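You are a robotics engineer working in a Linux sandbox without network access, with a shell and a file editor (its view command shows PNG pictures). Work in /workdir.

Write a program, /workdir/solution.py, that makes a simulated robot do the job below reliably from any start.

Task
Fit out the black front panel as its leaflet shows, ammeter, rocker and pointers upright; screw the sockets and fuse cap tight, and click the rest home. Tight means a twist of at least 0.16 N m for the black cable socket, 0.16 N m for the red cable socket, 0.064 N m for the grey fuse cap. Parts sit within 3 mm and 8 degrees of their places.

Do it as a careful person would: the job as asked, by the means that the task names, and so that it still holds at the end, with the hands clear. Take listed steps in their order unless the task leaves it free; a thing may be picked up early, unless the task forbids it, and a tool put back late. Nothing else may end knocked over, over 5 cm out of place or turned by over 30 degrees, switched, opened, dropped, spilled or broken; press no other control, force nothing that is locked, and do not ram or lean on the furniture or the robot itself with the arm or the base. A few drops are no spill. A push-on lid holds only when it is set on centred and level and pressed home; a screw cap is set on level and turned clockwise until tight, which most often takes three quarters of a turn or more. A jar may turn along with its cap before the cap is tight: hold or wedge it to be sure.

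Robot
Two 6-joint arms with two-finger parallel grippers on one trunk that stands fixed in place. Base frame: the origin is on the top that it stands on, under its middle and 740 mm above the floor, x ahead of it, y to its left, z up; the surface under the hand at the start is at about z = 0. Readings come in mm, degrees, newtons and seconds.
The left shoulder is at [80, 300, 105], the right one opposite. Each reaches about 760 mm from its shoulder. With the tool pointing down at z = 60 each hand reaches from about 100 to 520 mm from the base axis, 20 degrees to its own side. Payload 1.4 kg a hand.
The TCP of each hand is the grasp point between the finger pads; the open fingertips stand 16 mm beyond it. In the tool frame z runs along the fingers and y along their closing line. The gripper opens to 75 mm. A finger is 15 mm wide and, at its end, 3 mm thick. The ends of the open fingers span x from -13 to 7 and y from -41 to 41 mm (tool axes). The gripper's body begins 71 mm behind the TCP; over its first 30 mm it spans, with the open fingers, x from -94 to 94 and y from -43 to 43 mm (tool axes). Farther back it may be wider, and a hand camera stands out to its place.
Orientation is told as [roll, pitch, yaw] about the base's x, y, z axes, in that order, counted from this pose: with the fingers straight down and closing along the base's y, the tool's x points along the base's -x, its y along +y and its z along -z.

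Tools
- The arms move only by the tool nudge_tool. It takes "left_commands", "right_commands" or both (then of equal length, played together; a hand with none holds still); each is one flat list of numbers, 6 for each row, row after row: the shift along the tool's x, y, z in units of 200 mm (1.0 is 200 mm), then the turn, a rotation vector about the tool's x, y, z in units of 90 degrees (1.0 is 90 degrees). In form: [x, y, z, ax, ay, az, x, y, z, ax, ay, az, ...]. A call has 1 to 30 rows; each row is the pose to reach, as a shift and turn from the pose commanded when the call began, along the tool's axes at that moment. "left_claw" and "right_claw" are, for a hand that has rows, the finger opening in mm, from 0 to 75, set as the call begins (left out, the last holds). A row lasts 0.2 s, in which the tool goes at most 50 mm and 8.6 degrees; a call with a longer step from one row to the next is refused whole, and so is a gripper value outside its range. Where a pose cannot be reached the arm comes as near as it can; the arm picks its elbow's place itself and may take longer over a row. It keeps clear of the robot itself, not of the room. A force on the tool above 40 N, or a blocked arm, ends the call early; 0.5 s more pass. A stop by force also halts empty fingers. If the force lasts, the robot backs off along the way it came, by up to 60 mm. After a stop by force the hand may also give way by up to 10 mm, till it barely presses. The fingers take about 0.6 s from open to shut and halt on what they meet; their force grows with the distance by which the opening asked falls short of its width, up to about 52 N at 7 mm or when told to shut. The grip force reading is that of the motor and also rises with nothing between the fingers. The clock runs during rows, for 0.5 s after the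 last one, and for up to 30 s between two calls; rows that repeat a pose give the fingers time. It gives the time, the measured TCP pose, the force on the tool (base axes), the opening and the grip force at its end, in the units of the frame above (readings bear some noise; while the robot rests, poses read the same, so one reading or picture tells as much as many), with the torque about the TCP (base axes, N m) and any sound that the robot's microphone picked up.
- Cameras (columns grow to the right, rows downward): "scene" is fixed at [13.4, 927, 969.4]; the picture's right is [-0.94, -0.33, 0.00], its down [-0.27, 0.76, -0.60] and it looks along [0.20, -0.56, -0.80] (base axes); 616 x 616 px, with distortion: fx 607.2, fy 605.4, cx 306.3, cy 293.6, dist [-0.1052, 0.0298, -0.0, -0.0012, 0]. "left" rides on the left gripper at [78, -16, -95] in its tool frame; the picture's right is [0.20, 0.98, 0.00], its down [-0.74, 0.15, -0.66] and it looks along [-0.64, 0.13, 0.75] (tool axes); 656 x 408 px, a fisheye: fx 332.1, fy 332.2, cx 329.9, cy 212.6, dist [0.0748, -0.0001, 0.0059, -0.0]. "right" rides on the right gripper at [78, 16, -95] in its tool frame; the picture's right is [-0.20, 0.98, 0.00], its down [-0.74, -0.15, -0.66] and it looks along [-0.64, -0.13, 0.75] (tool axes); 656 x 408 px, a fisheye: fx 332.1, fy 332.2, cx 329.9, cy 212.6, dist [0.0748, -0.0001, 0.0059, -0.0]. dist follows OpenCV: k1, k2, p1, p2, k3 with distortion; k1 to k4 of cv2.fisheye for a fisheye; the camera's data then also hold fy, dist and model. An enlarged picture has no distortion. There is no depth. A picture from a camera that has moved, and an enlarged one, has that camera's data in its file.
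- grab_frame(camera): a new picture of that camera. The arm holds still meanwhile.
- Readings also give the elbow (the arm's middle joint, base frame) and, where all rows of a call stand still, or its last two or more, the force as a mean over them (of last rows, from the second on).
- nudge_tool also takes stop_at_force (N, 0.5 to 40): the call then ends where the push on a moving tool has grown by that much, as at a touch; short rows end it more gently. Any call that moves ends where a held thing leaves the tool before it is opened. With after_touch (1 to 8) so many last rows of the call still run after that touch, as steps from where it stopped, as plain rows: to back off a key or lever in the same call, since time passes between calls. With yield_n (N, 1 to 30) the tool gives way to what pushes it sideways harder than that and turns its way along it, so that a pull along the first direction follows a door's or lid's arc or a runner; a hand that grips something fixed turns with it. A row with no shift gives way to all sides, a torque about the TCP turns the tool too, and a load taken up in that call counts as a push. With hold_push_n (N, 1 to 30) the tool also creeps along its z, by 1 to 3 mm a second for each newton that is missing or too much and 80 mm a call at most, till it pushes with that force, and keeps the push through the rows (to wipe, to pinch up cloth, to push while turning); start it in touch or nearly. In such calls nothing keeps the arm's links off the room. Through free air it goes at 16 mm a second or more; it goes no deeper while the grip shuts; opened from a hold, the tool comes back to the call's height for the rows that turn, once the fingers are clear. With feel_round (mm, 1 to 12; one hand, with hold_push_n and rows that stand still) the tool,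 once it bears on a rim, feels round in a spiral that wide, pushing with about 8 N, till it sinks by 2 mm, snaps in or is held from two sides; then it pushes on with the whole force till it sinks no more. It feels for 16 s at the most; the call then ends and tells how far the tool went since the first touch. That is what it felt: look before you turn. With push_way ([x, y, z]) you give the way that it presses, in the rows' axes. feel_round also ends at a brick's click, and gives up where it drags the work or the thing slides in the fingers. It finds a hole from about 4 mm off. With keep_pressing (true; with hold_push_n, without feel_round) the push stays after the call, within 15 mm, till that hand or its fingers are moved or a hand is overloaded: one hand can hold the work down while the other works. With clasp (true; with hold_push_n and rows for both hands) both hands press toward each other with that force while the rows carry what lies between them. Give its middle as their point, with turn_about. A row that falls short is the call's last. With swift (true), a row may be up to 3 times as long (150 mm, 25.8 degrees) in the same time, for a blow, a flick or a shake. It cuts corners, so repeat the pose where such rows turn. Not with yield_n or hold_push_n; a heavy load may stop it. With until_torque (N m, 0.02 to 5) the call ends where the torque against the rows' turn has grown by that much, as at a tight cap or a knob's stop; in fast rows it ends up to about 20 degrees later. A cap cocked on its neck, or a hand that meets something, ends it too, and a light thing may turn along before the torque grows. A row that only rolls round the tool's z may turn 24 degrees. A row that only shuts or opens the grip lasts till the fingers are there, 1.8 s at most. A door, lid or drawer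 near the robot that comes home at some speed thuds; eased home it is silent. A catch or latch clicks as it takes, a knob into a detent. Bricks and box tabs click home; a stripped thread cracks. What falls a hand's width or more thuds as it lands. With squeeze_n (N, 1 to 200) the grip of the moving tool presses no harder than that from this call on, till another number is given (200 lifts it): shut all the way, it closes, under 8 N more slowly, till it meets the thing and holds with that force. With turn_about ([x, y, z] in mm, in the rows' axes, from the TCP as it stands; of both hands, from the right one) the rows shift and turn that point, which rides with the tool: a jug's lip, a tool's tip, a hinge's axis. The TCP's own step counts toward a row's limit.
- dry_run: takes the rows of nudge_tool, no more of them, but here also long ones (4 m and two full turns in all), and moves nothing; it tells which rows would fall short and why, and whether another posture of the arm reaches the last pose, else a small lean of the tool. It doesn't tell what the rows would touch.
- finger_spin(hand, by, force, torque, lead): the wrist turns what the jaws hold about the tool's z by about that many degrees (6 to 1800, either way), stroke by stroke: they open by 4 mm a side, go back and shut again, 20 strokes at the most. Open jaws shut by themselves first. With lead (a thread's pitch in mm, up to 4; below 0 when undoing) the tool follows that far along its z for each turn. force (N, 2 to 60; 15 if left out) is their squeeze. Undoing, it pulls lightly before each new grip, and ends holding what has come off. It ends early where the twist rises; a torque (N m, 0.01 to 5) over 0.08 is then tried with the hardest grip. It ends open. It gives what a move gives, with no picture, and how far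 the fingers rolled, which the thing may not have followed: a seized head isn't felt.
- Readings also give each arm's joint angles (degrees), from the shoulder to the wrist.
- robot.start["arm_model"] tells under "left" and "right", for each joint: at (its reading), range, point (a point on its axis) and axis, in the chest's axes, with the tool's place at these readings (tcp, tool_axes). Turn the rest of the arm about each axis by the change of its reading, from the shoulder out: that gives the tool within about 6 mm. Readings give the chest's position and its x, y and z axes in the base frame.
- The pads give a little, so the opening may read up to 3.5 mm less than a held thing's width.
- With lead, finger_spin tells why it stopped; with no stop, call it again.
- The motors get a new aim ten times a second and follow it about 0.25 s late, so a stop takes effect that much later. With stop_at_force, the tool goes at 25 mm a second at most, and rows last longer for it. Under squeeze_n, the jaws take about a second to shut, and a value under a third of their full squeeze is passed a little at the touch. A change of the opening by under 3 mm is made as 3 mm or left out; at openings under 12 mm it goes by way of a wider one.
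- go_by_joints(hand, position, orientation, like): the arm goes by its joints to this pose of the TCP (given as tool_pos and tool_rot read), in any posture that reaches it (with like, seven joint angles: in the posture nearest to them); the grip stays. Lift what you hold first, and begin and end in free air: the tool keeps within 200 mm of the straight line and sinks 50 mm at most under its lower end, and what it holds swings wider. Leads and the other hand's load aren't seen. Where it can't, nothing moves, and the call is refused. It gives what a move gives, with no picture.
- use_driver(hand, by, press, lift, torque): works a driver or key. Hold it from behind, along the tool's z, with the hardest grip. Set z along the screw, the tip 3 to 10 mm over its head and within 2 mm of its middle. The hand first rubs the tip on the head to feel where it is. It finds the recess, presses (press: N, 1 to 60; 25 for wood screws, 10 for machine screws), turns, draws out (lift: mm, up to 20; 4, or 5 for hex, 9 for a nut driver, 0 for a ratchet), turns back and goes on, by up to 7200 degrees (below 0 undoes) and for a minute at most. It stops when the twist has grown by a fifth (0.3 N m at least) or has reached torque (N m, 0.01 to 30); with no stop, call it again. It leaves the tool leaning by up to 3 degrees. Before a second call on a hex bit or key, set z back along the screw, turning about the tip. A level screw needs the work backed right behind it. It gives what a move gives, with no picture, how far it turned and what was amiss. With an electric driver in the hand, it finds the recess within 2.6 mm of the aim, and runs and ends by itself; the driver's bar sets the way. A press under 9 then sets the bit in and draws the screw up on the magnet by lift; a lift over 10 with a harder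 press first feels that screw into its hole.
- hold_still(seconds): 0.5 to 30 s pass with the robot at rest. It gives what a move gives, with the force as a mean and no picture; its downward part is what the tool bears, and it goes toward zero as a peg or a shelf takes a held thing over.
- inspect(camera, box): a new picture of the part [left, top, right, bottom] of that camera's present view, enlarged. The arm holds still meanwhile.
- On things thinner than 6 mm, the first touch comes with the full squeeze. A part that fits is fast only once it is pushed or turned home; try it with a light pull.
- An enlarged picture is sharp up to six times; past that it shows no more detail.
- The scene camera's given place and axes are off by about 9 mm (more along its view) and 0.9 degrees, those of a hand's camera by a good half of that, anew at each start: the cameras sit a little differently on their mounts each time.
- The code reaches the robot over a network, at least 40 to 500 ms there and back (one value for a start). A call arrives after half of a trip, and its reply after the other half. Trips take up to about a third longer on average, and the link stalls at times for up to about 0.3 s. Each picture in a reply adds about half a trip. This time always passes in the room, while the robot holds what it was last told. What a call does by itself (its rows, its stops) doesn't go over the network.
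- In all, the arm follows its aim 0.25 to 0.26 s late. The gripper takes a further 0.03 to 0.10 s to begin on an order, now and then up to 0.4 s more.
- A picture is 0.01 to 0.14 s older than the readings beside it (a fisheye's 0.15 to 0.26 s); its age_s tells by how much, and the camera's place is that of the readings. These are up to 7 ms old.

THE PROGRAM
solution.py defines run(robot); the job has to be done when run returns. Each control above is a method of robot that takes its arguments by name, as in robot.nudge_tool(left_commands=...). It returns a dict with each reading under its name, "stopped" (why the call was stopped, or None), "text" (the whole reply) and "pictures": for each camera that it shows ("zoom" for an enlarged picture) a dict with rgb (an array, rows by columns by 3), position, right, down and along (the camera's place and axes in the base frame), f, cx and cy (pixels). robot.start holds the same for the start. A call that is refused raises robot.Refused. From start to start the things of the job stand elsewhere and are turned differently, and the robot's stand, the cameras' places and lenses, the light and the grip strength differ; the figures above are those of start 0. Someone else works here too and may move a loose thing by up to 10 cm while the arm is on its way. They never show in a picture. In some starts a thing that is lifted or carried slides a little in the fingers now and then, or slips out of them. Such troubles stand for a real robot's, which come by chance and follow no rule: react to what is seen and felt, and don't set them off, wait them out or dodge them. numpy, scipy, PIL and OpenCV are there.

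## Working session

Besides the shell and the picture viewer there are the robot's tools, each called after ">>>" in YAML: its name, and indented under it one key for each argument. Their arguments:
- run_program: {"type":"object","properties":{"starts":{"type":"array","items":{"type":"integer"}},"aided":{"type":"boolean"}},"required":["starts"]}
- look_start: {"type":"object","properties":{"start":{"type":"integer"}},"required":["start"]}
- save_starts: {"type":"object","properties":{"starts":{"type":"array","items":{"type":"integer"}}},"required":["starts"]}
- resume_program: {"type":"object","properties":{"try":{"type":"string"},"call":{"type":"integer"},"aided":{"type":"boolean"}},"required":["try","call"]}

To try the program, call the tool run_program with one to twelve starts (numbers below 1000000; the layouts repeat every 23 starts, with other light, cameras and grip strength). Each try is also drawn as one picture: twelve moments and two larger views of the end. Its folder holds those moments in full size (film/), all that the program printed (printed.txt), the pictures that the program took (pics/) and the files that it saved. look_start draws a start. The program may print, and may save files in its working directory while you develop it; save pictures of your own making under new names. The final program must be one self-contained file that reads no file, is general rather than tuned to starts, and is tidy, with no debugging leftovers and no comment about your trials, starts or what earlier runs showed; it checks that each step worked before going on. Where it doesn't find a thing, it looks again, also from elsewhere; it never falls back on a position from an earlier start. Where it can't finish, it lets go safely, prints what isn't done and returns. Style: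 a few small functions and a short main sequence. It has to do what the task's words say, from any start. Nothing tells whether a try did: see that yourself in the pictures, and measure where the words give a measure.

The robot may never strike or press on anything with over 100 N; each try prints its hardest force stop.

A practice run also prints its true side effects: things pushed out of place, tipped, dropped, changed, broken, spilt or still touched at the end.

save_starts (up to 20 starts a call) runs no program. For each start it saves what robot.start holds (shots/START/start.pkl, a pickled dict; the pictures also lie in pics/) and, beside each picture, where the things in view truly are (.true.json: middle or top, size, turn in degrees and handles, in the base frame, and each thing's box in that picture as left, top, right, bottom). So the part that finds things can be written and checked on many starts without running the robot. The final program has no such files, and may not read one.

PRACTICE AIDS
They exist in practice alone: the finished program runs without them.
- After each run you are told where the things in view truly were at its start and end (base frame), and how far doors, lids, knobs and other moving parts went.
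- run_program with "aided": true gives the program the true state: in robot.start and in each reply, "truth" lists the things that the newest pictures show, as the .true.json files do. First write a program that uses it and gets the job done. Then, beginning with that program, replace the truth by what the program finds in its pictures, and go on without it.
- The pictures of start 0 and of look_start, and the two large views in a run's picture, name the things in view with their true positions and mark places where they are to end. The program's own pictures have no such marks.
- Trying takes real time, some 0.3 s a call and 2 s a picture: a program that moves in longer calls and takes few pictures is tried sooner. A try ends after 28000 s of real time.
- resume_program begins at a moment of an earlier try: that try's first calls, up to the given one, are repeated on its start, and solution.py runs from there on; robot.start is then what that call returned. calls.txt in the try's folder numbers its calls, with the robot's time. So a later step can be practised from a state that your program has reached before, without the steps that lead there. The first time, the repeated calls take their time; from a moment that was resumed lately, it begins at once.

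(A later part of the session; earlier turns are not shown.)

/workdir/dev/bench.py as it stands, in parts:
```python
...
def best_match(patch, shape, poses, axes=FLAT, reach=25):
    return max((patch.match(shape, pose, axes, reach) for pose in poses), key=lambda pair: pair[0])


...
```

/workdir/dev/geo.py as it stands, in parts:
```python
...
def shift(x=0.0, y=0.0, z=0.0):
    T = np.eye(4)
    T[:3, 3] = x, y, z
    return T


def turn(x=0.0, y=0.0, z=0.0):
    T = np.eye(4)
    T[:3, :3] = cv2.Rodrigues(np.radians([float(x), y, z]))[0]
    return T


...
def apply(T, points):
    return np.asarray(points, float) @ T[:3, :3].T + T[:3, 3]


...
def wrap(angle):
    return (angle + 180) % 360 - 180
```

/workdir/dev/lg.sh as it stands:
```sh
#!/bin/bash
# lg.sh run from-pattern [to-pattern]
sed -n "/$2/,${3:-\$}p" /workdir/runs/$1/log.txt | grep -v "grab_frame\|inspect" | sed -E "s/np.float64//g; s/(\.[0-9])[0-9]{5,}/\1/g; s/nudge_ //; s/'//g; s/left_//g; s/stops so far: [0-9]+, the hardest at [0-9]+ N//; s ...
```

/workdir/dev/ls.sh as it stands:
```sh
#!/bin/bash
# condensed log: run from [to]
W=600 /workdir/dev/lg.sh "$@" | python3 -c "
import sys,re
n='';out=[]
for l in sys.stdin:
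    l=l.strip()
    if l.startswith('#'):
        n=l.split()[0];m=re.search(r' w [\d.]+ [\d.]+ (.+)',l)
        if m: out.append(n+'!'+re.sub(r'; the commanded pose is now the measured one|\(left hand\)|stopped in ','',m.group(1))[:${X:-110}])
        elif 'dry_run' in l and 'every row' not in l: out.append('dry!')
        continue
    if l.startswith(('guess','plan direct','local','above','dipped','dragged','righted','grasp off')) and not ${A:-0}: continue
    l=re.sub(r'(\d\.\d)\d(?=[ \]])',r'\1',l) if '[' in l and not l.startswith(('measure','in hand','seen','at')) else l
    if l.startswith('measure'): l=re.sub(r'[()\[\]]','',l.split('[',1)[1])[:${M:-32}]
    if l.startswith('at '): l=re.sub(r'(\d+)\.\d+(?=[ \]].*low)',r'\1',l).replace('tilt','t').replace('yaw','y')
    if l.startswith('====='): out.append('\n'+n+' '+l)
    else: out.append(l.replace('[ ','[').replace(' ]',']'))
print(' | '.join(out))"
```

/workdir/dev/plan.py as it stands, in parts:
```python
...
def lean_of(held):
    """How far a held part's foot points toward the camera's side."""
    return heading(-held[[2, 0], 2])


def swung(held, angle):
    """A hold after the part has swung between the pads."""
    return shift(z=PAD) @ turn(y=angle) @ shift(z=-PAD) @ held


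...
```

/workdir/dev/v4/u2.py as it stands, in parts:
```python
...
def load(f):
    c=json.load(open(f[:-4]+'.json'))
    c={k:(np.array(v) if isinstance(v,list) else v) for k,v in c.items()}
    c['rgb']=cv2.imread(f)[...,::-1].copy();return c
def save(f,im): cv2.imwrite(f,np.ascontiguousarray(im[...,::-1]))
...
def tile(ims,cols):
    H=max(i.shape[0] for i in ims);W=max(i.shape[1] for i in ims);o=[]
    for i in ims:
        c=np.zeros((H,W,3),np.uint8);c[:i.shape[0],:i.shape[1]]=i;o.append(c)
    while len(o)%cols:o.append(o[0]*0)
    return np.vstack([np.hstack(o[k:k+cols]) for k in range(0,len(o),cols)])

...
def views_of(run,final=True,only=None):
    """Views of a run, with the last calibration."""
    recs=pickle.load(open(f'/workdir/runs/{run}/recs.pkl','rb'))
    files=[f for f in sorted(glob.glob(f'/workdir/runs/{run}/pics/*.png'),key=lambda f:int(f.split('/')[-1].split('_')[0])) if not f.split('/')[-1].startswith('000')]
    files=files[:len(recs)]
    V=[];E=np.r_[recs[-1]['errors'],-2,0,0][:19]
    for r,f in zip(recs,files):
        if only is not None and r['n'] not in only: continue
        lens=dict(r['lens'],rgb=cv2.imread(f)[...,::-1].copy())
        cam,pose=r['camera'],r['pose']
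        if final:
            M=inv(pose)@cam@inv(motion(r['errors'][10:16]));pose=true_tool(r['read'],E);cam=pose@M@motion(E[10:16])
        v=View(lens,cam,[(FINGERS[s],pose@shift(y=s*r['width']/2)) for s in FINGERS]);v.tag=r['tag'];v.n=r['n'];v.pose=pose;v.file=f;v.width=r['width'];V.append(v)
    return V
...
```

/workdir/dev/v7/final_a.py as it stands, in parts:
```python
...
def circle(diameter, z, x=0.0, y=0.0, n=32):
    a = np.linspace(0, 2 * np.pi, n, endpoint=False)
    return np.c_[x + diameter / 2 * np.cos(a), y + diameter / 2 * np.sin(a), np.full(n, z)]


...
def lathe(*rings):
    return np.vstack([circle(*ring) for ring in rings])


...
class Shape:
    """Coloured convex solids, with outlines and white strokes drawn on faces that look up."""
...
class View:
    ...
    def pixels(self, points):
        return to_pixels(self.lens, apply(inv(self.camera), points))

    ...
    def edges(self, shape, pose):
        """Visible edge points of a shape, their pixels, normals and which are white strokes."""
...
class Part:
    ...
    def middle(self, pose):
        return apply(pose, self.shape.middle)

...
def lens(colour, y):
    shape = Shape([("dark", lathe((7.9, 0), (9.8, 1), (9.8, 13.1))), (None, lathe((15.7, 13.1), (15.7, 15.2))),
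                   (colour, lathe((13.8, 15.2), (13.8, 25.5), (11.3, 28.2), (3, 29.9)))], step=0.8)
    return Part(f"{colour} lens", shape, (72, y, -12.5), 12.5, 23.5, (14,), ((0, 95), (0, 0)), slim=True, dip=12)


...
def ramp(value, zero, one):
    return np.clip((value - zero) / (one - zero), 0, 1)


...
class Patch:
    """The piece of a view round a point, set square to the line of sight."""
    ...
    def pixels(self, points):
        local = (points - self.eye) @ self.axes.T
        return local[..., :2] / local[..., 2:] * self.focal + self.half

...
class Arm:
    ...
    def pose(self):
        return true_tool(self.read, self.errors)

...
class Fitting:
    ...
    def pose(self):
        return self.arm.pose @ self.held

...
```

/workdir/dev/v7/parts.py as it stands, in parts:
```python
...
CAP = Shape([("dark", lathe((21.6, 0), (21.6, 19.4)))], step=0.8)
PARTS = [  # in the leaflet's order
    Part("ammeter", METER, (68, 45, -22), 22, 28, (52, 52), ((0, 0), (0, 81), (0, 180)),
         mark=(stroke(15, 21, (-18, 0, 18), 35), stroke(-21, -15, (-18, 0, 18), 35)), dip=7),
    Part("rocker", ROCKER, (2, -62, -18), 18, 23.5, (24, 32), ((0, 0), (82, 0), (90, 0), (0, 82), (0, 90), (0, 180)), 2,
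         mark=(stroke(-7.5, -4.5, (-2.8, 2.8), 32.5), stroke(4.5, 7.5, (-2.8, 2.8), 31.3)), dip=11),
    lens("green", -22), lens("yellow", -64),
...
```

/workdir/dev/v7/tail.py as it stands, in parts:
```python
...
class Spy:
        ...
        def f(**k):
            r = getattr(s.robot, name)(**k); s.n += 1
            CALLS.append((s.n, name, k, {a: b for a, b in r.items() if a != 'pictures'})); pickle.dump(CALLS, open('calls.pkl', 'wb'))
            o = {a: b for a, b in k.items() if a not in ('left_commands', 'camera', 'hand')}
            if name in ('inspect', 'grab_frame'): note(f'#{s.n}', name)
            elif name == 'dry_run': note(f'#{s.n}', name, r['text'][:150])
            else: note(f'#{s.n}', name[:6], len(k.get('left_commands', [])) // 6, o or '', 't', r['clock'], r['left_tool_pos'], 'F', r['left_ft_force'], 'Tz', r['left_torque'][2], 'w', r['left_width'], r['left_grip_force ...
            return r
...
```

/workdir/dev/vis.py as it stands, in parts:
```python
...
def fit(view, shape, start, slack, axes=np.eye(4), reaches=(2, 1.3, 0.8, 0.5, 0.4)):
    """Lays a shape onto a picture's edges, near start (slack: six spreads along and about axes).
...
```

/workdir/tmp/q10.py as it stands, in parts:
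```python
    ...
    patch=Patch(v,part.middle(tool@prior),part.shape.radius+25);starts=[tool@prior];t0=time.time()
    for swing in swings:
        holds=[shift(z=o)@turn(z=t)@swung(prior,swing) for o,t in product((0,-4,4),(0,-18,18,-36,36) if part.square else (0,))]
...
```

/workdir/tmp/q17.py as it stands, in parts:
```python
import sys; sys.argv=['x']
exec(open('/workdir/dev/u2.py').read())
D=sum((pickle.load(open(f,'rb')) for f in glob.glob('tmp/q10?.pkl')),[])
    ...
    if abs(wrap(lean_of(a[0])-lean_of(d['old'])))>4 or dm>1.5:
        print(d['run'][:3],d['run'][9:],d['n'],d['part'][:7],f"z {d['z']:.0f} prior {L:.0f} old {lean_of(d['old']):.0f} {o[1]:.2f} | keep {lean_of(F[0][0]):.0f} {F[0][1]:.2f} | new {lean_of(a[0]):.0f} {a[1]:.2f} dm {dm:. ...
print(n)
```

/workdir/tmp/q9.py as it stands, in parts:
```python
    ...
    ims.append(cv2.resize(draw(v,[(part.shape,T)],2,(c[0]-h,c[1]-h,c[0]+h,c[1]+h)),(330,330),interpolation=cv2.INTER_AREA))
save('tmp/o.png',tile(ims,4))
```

```bash
cd /workdir; python3 - <<'E'
s=open('tmp/q10.py').read()
i=s.index('    for swing in swings:');j=s.index('    fits=')
s=s[:i]+'''    starts+=[best_match(patch,part.shape,[tool@shift(z=o)@turn(z=t)@swung(prior,swing) for t in (0,-18,18,-36,36)],tool[:3,:2].T,7)[1] for o,swing in product((0,-4,4),swings)]
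'''+s[j:]
open('tmp/q18.py','w').write(s)
E
(OMP_NUM_THREADS=1 python3 tmp/q18.py tmp/q18a.pkl '031_*' > tmp/a.txt 2>&1 &) ; OMP_NUM_THREADS=1 timeout 575 python3 tmp/q18.py tmp/q18b.pkl '029_*' '027_start[0-3]' '027_start6' > tmp/b.txt 2>&1; cat tmp/a.txt tmp/b.txt; ls -la tmp/q18*
```

```text
-rw-r--r-- 1 agent agent    1180 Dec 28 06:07 tmp/q18.py
-rw-r--r-- 1 agent agent  866608 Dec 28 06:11 tmp/q18a.pkl
-rw-r--r-- 1 agent agent 1082649 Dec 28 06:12 tmp/q18b.pkl
```

```bash
cd /workdir; cat > tmp/q19.py <<'E'
import sys; sys.argv=['x']
exec(open('/workdir/dev/u2.py').read())
D=sum((pickle.load(open(f,'rb')) for f in glob.glob('tmp/q18?.pkl')),[])
n=0;ims=[]
for d in D:
    part=[p for p in PARTS if p.name==d['part']][0]
    F=d['fits'];n+=1;L=lean_of(d['prior'])
    a=max(F,key=lambda f:f[1]+.05*(f is F[0])-.12*(not part.square)*ramp(abs(wrap(lean_of(f[0])-L)),3,12))
    o=min(F,key=lambda f:norm(part.middle(f[0])-part.middle(d['old']))+abs(wrap(lean_of(f[0])-lean_of(d['old'])))/4)
    dm=norm(part.middle(a[0])-part.middle(d['old']))
    if abs(wrap(lean_of(a[0])-lean_of(d['old'])))>5 or dm>2:
        print(len(ims)//2,d['run'][:3],d['run'][9:],d['n'],d['part'][:7],'F'*d['fold'],f"z {d['z']:.0f} prior {L:.0f} old {lean_of(d['old']):.0f} {o[1]:.2f} | keep {lean_of(F[0][0]):.0f} {F[0][1]:.2f} | new {lean_of(a[0]):.0f} {a[1]:.2f} dm {dm:.1f}")
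        v=views_of(d['run'],final=False,only=[d['n']])[0]
        u=v.pixels(apply(v.pose@a[0],part.shape.corners));c=(u.min(0)+u.max(0))/2;h=max(np.ptp(u,axis=0).max()*.75,30);s=80/h
        M=np.array([[s,0,80-s*c[0]],[0,s,80-s*c[1]]])
        for k,H in enumerate((d['old'],a[0])):
            im=cv2.warpAffine(v.lens['rgb'],M,(160,160),flags=cv2.INTER_AREA)
            im=np.uint8(255*(im/255.)**.7)
            for p in v.edges(part.shape,v.pose@H)[1][::2]: cv2.circle(im,tuple(np.round((M[:,:2]@p+M[:,2])*16).astype(int)),8,(255,0,255) if k==0 else (0,255,255),-1,cv2.LINE_AA,4)
            cv2.putText(im,str(len(ims)//2),(2,12),0,.45,(255,0,0));ims.append(im)
print(n);save('tmp/o.png',tile(ims,10))
E
python3 tmp/q19.py
```

```text
Traceback (most recent call last):
  File "/workdir/tmp/q19.py", line 12, in <module>
    print(len(ims)//2,d['run'][:3],d['run'][9:],d['n'],d['part'][:7],'F'*d['fold'],f"z {d['z']:.0f} prior {L:.0f} old {lean_of(d['old']):.0f} {o[1]:.2f} | keep {lean_of(F[0][0]):.0f} {F[0][1]:.2f} | new {lean_of(a[0]):.0f} {a[1]:.2f} dm {dm:.1f}")
                                                                     ~~~^~~~~~~~~~
TypeError: can't multiply sequence by non-int of type 'numpy.bool'
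```

View /workdir/tmp/o.png

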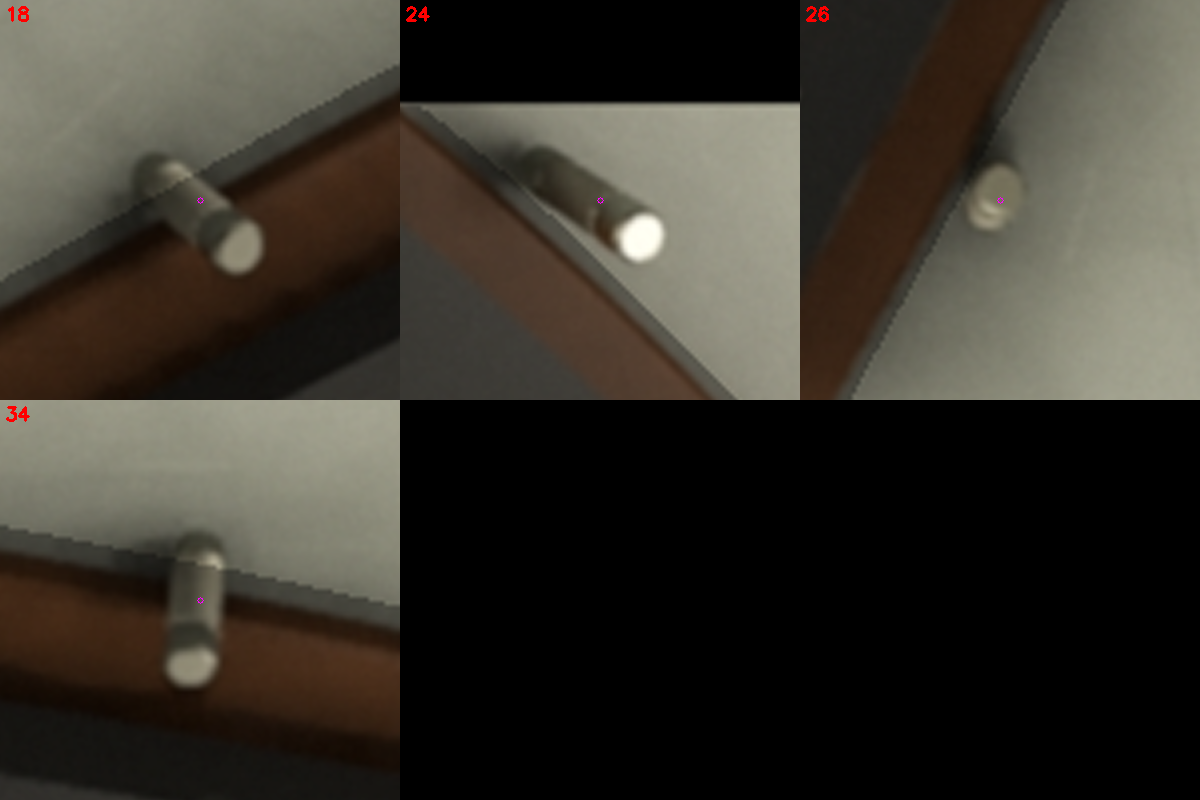

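```bash
cd /workdir; sed -i "s/'F'\*d\['fold'\]/'F'*int(d['fold'])/" tmp/q19.py; python3 tmp/q19.py
```

```text
0 027 0 528 yellow   z 103 prior -2 old -16 0.54 | keep -2 0.41 | new -4 0.48 dm 2.8
1 027 0 592 yellow  F z 55 prior 0 old 1 0.50 | keep -1 0.14 | new -3 0.59 dm 8.1
2 027 1 250 yellow  F z 54 prior 0 old 6 0.55 | keep 2 0.19 | new -1 0.63 dm 10.0
3 027 1 586 fuse  z 114 prior -1 old -0 0.51 | keep 1 0.50 | new 1 0.50 dm 3.0
4 027 1 623 fuse ca  z 62 prior 0 old 5 0.47 | keep 5 0.47 | new -0 0.51 dm 0.9
5 029 0 164 yellow   z 97 prior -3 old -16 0.53 | keep -2 0.46 | new -2 0.46 dm 5.4
6 029 1 268 green l  z 101 prior -5 old -20 0.51 | keep -3 0.38 | new -6 0.49 dm 9.1
7 029 1 365 green l F z 51 prior -0 old -1 0.63 | keep 0 0.14 | new -2 0.64 dm 2.2
8 029 1 421 yellow  F z 55 prior -0 old 21 0.54 | keep 0 0.30 | new 10 0.62 dm 8.9
9 029 11 674 fuse ca  z 58 prior 30 old 32 0.50 | keep 19 0.41 | new 31 0.54 dm 7.4
10 029 18 218 green l  z 100 prior -1 old -1 0.48 | keep -1 0.48 | new -2 0.56 dm 2.7
11 029 18 277 yellow   z 98 prior -1 old -15 0.58 | keep -2 0.48 | new -3 0.53 dm 3.2
12 029 2 1187 blue kn  z 103 prior 13 old 14 0.55 | keep 13 0.51 | new 13 0.51 dm 3.5
13 029 3 1029 fuse ca  z 69 prior 0 old 5 0.55 | keep -4 0.50 | new -4 0.50 dm 4.8
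14 029 4 195 green l F z 51 prior -0 old 1 0.58 | keep -3 0.17 | new -0 0.72 dm 4.4
15 029 4 249 yellow  F z 55 prior 0 old 22 0.61 | keep 1 0.28 | new 14 0.70 dm 5.0
16 029 6 203 yellow  F z 51 prior -0 old -0 0.69 | keep -1 0.24 | new -1 0.73 dm 2.1
17 029 7 235 yellow   z 106 prior -5 old -16 0.63 | keep -5 0.53 | new -5 0.53 dm 3.4
18 029 7 290 yellow   z 102 prior 15 old 24 0.72 | keep 15 0.67 | new 15 0.67 dm 6.0
19 029 8 270 green l F z 53 prior -0 old 1 0.68 | keep -1 0.27 | new -0 0.71 dm 2.0
20 029 8 550 fuse  z 116 prior 11 old 10 0.63 | keep 11 0.63 | new 9 0.68 dm 2.0
21 029 8 583 fuse ca  z 66 prior 0 old 1 0.46 | keep -1 0.44 | new -1 0.44 dm 2.9
22 031 231 368 green l  z 50 prior 90 old 107 0.25 | keep 88 0.17 | new 89 0.44 dm 8.5
23 031 235 78 rocker  z 60 prior 60 old 58 0.58 | keep 59 0.13 | new 67 0.61 dm 2.4
24 031 240 146 green l  z 40 prior -70 old -84 0.44 | keep -71 0.36 | new -71 0.41 dm 1.9
25 031 240 174 green l F z 51 prior -0 old -0 0.69 | keep 1 0.11 | new 0 0.70 dm 2.2
26 031 240 546 fuse ca  z 115 prior 5 old -8 0.40 | keep 6 0.39 | new 6 0.39 dm 2.8
27 031 242 95 rocker  z 64 prior 60 old 57 0.66 | keep 59 0.60 | new 51 0.68 dm 3.3
28 031 242 179 green l F z 51 prior -0 old -0 0.64 | keep 1 0.17 | new 0 0.67 dm 2.0
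29 031 243 271 yellow  F z 52 prior 0 old -18 0.39 | keep 2 0.32 | new 15 0.74 dm 4.5
30 031 243 342 yellow  F z 52 prior -0 old 2 0.42 | keep 2 0.42 | new 5 0.62 dm 5.3
31 031 243 344 yellow   z 99 prior 2 old -10 0.52 | keep 2 0.26 | new 14 0.76 dm 4.6
32 031 243 387 yellow  F z 72 prior -0 old -15 0.57 | keep -2 0.46 | new -8 0.62 dm 3.4
33 031 244 151 green l  z 60 prior -89 old -101 0.69 | keep -101 0.69 | new -87 0.70 dm 1.2
34 031 244 177 green l  z 100 prior -3 old -15 0.45 | keep -2 0.44 | new 0 0.57 dm 11.7
35 031 246 181 green l  z 60 prior -115 old -126 0.63 | keep -115 0.55 | new -115 0.55 dm 1.5
36 031 246 208 green l F z 52 prior 0 old 3 0.52 | keep -1 0.18 | new -1 0.62 dm 5.9
37 031 246 586 fuse  z 117 prior 1 old 2 0.59 | keep 3 0.54 | new 3 0.54 dm 3.3
38 031 247 210 yellow  F z 51 prior -0 old -2 0.72 | keep 0 0.14 | new -2 0.73 dm 2.2
39 031 247 447 fuse ca  z 115 prior 1 old -7 0.52 | keep 1 0.45 | new 1 0.45 dm 2.4
40 031 249 168 green l  z 101 prior -5 old -16 0.60 | keep -4 0.51 | new -4 0.51 dm 5.8
41 031 249 481 fuse  z 115 prior -0 old 2 0.57 | keep 1 0.53 | new 1 0.53 dm 3.4
800
```

View /workdir/tmp/o.png

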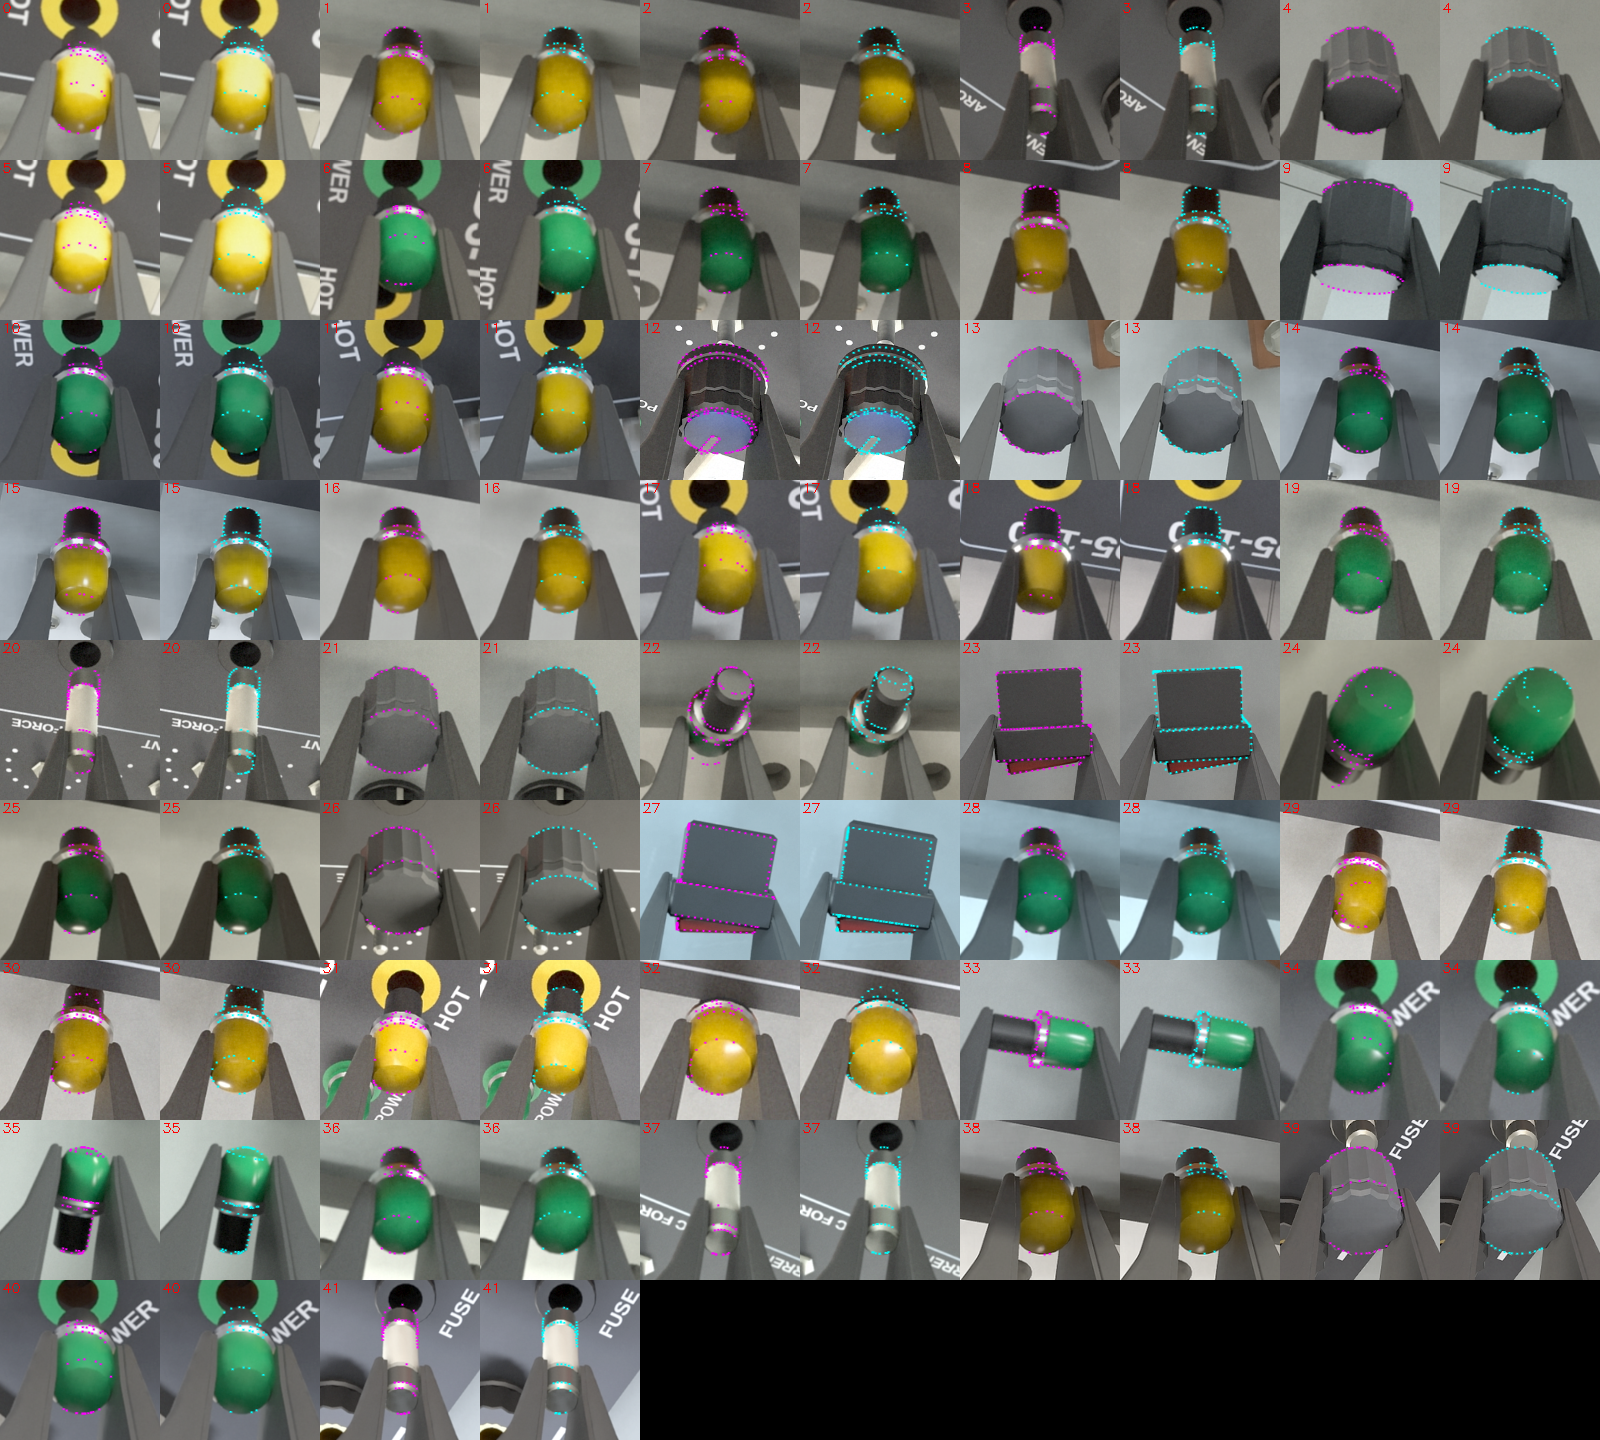

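```bash
cd /workdir; cat > tmp/q20.py <<'E'
import sys; sys.argv=['x']
exec(open('/workdir/dev/u2.py').read())
D=sum((pickle.load(open(f,'rb')) for f in glob.glob('tmp/q18?.pkl')),[])
ims=[]
for run,n in (('027_start1',623),('029_start11',674),('029_start3',1029),('031_start247',447)):
    d=[d for d in D if d['run']==run and d['n']==n][0];v=views_of(run,final=False,only=[n])[0];T=v.pose@d['old']
    u=v.pixels(apply(T,CAP.corners));c=(u.min(0)+u.max(0))/2;s=190/(np.ptp(u,axis=0).max()*.6);M=np.array([[s,0,190-s*c[0]],[0,s,190-s*c[1]]])
    im=np.uint8(255*(cv2.warpAffine(v.lens['rgb'],M,(380,380),flags=cv2.INTER_CUBIC)/255.)**.6)
    eye=(inv(T)@v.camera)[:3,3];a=np.arctan2(eye[1],eye[0])
    for z in range(0,20,2):
        p=v.pixels(apply(T,np.array([[10.8*np.cos(a),10.8*np.sin(a),19.4-z]])))[0];p=M[:,:2]@p+M[:,2];cv2.circle(im,tuple(np.round(p).astype(int)),2,(255,0,255),-1)
    ims.append(im)
save('tmp/o.png',tile(ims,4))
E
python3 tmp/q20.py
```

```text
(no output)
```

View /workdir/tmp/o.png

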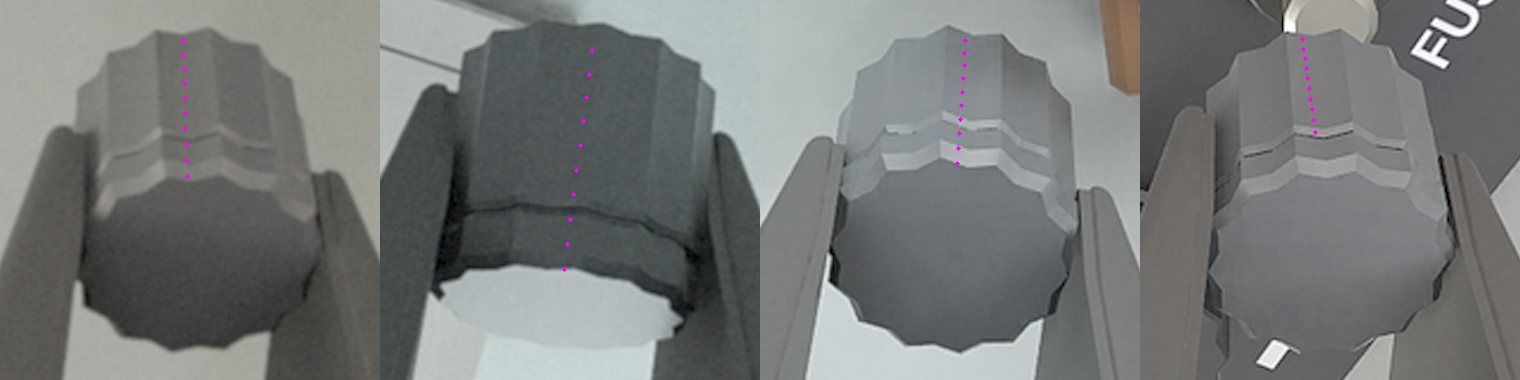

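```bash
cd /workdir; cat > tmp/q21.py <<'E'
import sys; sys.argv=['x']
exec(open('/workdir/dev/u2.py').read())
D=[d for d in sum((pickle.load(open(f,'rb')) for f in glob.glob('tmp/q18?.pkl')),[]) if d['part']=='fuse cap']
part=PARTS[7];items=[]
for run in sorted({d['run'] for d in D}):
    R=[d for d in D if d['run']==run];V={v.n:v for v in views_of(run,final=False,only=[d['n'] for d in R])}
    items+=[(d,V[d['n']]) for d in R if d['z']<80]
print(len(items))
def cap(g,top,ch): return Shape([("dark",lathe((21.6,0),(21.6,g))),("dark",lathe((21.6,g),(21.6,19.4-ch),(top,19.4)))],step=.8)
for name,sh in (('old',CAP),('g14.5',Shape([("dark",lathe((21.6,0),(21.6,14.5))),("dark",lathe((21.6,14.5),(21.6,19.4)))],step=.8)),('14.5/20/1',cap(14.5,20,1)),('14/20/1',cap(14,20,1)),('15/20/1',cap(15,20,1))):
    out=[]
    for d,v in items:
        tool=v.pose;prior=d['prior'];L=lean_of(prior);patch=Patch(v,part.middle(tool@prior),sh.radius+25)
        starts=[tool@prior]+[best_match(patch,sh,[tool@shift(z=o)@swung(prior,swing)],tool[:3,:2].T,7)[1] for o,swing in product((0,-4,4),(0,-14,14))]
        F=[fit(v,sh,s,(2,2,2,2,4,2),tool,(3,2,1.3,.8,.5,.4)) for s in starts];F=[(inv(tool)@T,s) for T,s in F]
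        a=max(F,key=lambda f:f[1]+.05*(f is F[0])-.12*ramp(abs(wrap(lean_of(f[0])-L)),3,12))
        out.append([lean_of(a[0])-L,*(part.middle(a[0])-part.middle(prior)),a[1]])
    out=np.array(out);print(name,'median',np.median(out,0),'sd',out.std(0),'lean p90',np.percentile(abs(out[:,0]),90).round(1),flush=True)
E
python3 tmp/q21.py
```

```text
32
old median [ 0.48 -0.69  0.87 -0.18  0.51] sd [3.08 1.16 0.52 1.64 0.04] lean p90 5.2
g14.5 median [ 1.52 -1.09  0.93  0.51  0.41] sd [1.77 1.38 0.49 1.35 0.05] lean p90 5.0
14.5/20/1 median [ 2.02  0.1   0.66 -1.47  0.44] sd [1.09 0.99 0.51 1.52 0.04] lean p90 2.8
14/20/1 median [ 2.2  -0.45  0.8  -0.94  0.41] sd [1.74 1.76 0.48 1.48 0.04] lean p90 3.0
15/20/1 median [ 1.82  0.02  0.68 -1.29  0.45] sd [0.66 1.16 0.52 1.51 0.03] lean p90 2.5
```

```bash
cd /workdir; python3 - <<'E'
import glob,re,collections
c=collections.defaultdict(list)
for f in sorted(glob.glob('runs/02[79]_*/log.txt')+glob.glob('runs/031_*/log.txt')):
    part=None;n=0
    for l in open(f):
        if '=====' in l: part=l.split('=====')[1].strip();n=0
        if 'MISHAP it did not go in' in l: n+=1
        if re.search(r'\] (DONE|FAILED)',l): c[part].append(n)
for p,v in c.items(): print(p,len(v),sorted(x for x in v if x))
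E
sed -i "s/^for name,sh in .*/def cap2(g,top,ch,h,d): return Shape([('dark',lathe((d,0),(d,g))),('dark',lathe((d,g),(d,h-ch),(top,h)))],step=.8)\nfor name,sh in [(a,cap2(*a)) for a in ((15.5,20,1,19.4,21.6),(15,20.6,1,19.4,21.6),(15.5,20,1,20,21.6),(15,20,1,19.4,22),(15.5,20.4,1,20,22),(15,19.6,1,19.4,21.6))]:/" tmp/q21.py; python3 tmp/q21.py
```

```text
ammeter 36 []
rocker 36 []
green lens 36 [1, 1, 1, 3, 4]
yellow lens 36 [1, 7]
black socket 36 []
red socket 36 []
fuse 36 []
fuse cap 36 [1, 3]
red knob 36 [1, 1, 2, 3]
blue knob 36 [4, 4]
32
(15.5, 20, 1, 19.4, 21.6) median [ 1.35  0.31  0.69 -1.6   0.43] sd [1.14 1.15 0.58 1.75 0.04] lean p90 2.1
(15, 20.6, 1, 19.4, 21.6) median [ 2.8  -0.17  0.73 -0.81  0.46] sd [1.39 1.22 0.61 1.84 0.04] lean p90 3.4
(15.5, 20, 1, 20, 21.6) median [ 1.29 -0.39  0.81 -0.26  0.45] sd [0.47 1.24 0.54 1.63 0.04] lean p90 1.8
(15, 20, 1, 19.4, 22) median [ 1.91 -0.66  0.81 -0.62  0.46] sd [0.63 1.24 0.52 1.46 0.04] lean p90 2.5
(15.5, 20.4, 1, 20, 22) median [ 1.7  -1.02  1.03  0.74  0.45] sd [0.53 1.45 0.55 1.87 0.04] lean p90 2.2
(15, 19.6, 1, 19.4, 21.6) median [ 1.47  0.04  0.62 -1.37  0.46] sd [0.6  1.17 0.5  1.47 0.03] lean p90 2.1
```

```bash
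cd /workdir; A=1 dev/ls.sh 031_start240 "===== blue knob" | cut -c1-4200; ls runs/031_start240/*blueknob.png | tr '\n' ' '
```

```text
 ===== blue knob | blue knob 0.64 blue knob 0.37 bl | at [-159 -127 -39] low -0.14 t 1.0 y -173.8 0.56 | plan 3.6 2.5 lean 0.0 tilt 0.1 pad [-0. 0. 11.] open 37.7 direct | shows 1.0 | confirm [-0.5 -0.5 0.] [-0.3 0.0 -0.3] 0.6 0.55 | grasp off [0.2 -0.3 0.2 -0.0 -0.2 0.0] | in hand [-0.57 0.11 1.39 -0.67 -0.79 0.09] 0.6 lean 0.85 pad [0.77 -0.5 9.36] | in hand [0.03 0.04 -0.02 0.04 0.01 -0.59] 0.57 lean 0.81 pad [0.74 -0.52 9.38] | local [0.0 0.8 -0.3] [0.2 -0.3 0.0] 0.87 | above 0 [-2.1 -0.4 8.6 -0.2 -9.1 0.0] | dipped 0 [-0.0 -0.2 1.9 -0.1 -9.4 0.0] | wiggled 0 [5.4 0.6 1.4 0.2 -0.1 0.0] | sunk 0 [4.9 0.6 1.4 0.3 -0.9 -0.0] | eased 0 [1.4 0.4 1.7 0.1 -0.3 0.1] | MISHAP it did not go in | in hand [0.06 -0.06 0.1 0.01 -0.04 -0.44] 0.55 lean 0.81 pad [0.69 -0.46 9.28] | local [0.0 0.5 -0.4] [0.2 -0.3 -0.0] 0.87 | above 150 [0.7 -0.1 9.1 4.7 8. 0.3] | dipped 150 [2.2 -0.0 1.9 4.6 7.5 0.0] | wiggled 150 [-0.2 1.4 1.4 -0.0 -0.6 -0.6] | sunk 150 [0.8 0.2 1.2 -0.1 -0.1 -0.3] | eased 150 [-0.3 -0.3 1.8 -0.2 0.1 -0.3] | MISHAP it did not go in | in hand [0.01 -0.04 0.07 -0.02 0.03 0.51] 0.58 lean 0.82 pad [0.67 -0.43 9.22] | local [0.0 -0.6 -0.1] [0.2 -0.3 -0.1] 0.87 | above 270 [-0.1 0.8 8.4 -8.2 0.0 0.0] | dipped 270 [0.3 -0.0 1.8 -9.5 -0.2 -0.0] | wiggled 270 [0.1 -1.9 1.2 -0.2 -0.2 0.0] | sunk 270 [0.2 0.1 1.1 -0.1 -0.4 -0.3] | eased 270 [-0.2 -0.3 1.5 -0.4 -0.1 -0.1] | MISHAP it did not go in | in hand [0.05 0.02 0.07 0.2 -0.02 -0.45] 0.54 lean 0.64 pad [0.63 -0.41 9.15] | local [-0.0 -0.1 -0.3] [0.2 -0.3 -0.1] 0.87 | above 30 [-0.7 -0.8 8.7 4.6 -7.7 -0.0] | dipped 30 [0.1 -0.3 2.0 4.7 -8.2 -0.0] | wiggled 30 [2.9 1.4 1.6 -0.0 -0.0 -0.5] |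 sunk 30 [2.0 0.0 1.2 0.0 -0.7 -0.6] | eased 30 [1.1 0.1 2.0 -0. -0.5 -0.2] | MISHAP it did not go in | down off [0.3 -0.2 -1.7 0.0 0.1 -0.0] at [151. 498.9 10.7] 1.0 | blue knob 0.59 blue knob 0.34 bl | at [-221 195 -39] low -0.31 t 1.0 y -98.67 0.58 | plan 4.2 3.1 lean -5.0 tilt -4.6 pad [0. 0. 11.] open 37.7 direct | shows 1.0 | confirm [0.3 -1.7 0.4] [0.5 1.3 -0.8] 0.4 0.58 | grasp off [-0.7 -0.1 0.3 0.2 0.2 0.0] | in hand [0.19 -1.3 1.11 0.52 0.49 -0.03] 0.57 lean -4.62 pad [-0.46 0.69 9.47] | in hand [0.08 -0.09 -0.29 0.15 -0.17 0.67] 0.57 lean -4.43 pad [-0.5 0.81 9.75] | local [0.2 -0.5 -0.2] [0.2 -0.1 -0.1] 0.86 | above 180 [1.3 0.1 8.4 0.2 9.0 -0.2] | dipped 180 [2.1 -0.1 0.5 0.0 8.8 -0.1] | wiggled 180 [-2.8 -1.6 -9.4 -1.0 0.2 -0.1] | sunk 180 [-0.9 -1.1 -11.5 -0.7 0.1 0.0] | eased 180 [-0.6 -0.7 -10.5 -0.4 0.0 0.2] | touch [0.3 -0.7 2.0 -0.0 -0.0 -0.2] | #814!heard: snap | pressed 20 [-0.6 -0.3 4.9 -0.4 0.1 -0.3] | DONE blue knob 4 | seen [0.1 0.49 0.08 -0.66 0.73 0.14] 0.53
runs/031_start240/s721_blueknob.png runs/031_start240/s725_blueknob.png runs/031_start240/s730_blueknob.png runs/031_start240/s733_blueknob.png runs/031_start240/s745_blueknob.png runs/031_start240/s757_blueknob.png runs/031_start240/s767_blueknob.png runs/031_start240/s787_blueknob.png runs/031_start240/s791_blueknob.png runs/031_start240/s796_blueknob.png runs/031_start240/s799_blueknob.png runs/031_start240/s818_blueknob.png 
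```

```bash
cd /workdir; cat > tmp/q22.py <<'E'
import sys; A=sys.argv[1:]; sys.argv=['x']
exec(open('/workdir/dev/u2.py').read())
ims=[]
for a in A:
    run,ns=a.split(':');ns=list(map(int,ns.split(',')));recs=pickle.load(open(f'runs/{run}/recs.pkl','rb'))
    for v in views_of(run,final=False,only=ns):
        r=[r for r in recs if r['n']==v.n][0];part=[p for p in PARTS if p.name==r['part']][0];T=v.pose@r['held']
        u=v.pixels(apply(T,part.shape.corners));c=(u.min(0)+u.max(0))/2;s=200/(np.ptp(u,axis=0).max()*.68);M=np.array([[s,0,200-s*c[0]],[0,s,215-s*c[1]]])
        im=np.uint8(255*(cv2.warpAffine(v.lens['rgb'],M,(400,400),flags=cv2.INTER_CUBIC)/255.)**.6)
        for p in np.vstack([v.edges(part.shape,T)[1][::2],v.pixels(apply(T,np.array(part.mark[0])))]): cv2.circle(im,tuple(np.round((M[:,:2]@p+M[:,2])*16).astype(int)),14,(255,0,255),-1,cv2.LINE_AA,4)
        cv2.putText(im,f'{run[-3:]} {v.n}',(2,14),0,.5,(255,0,0));ims.append(im)
save('tmp/o.png',tile(ims,4))
E
python3 tmp/q22.py 031_start240:730,733,796,799; for f in runs/02[79]_*/log.txt runs/031_*/log.txt; do n=$(sed -n '/===== red knob/,$p' $f | grep -c "did not go in"); [ $n -gt 0 ] && echo $f $n; done
```

```text
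runs/027_start14/log.txt 1
runs/027_start15/log.txt 2
runs/027_start16/log.txt 2
runs/027_start17/log.txt 1
runs/027_start3/log.txt 1
runs/027_start6/log.txt 4
runs/029_start13/log.txt 1
runs/029_start6/log.txt 4
runs/029_start8/log.txt 1
runs/031_start231/log.txt 1
runs/031_start235/log.txt 2
runs/031_start240/log.txt 4
runs/031_start243/log.txt 1
runs/031_start245/log.txt 4
runs/031_start246/log.txt 3
```

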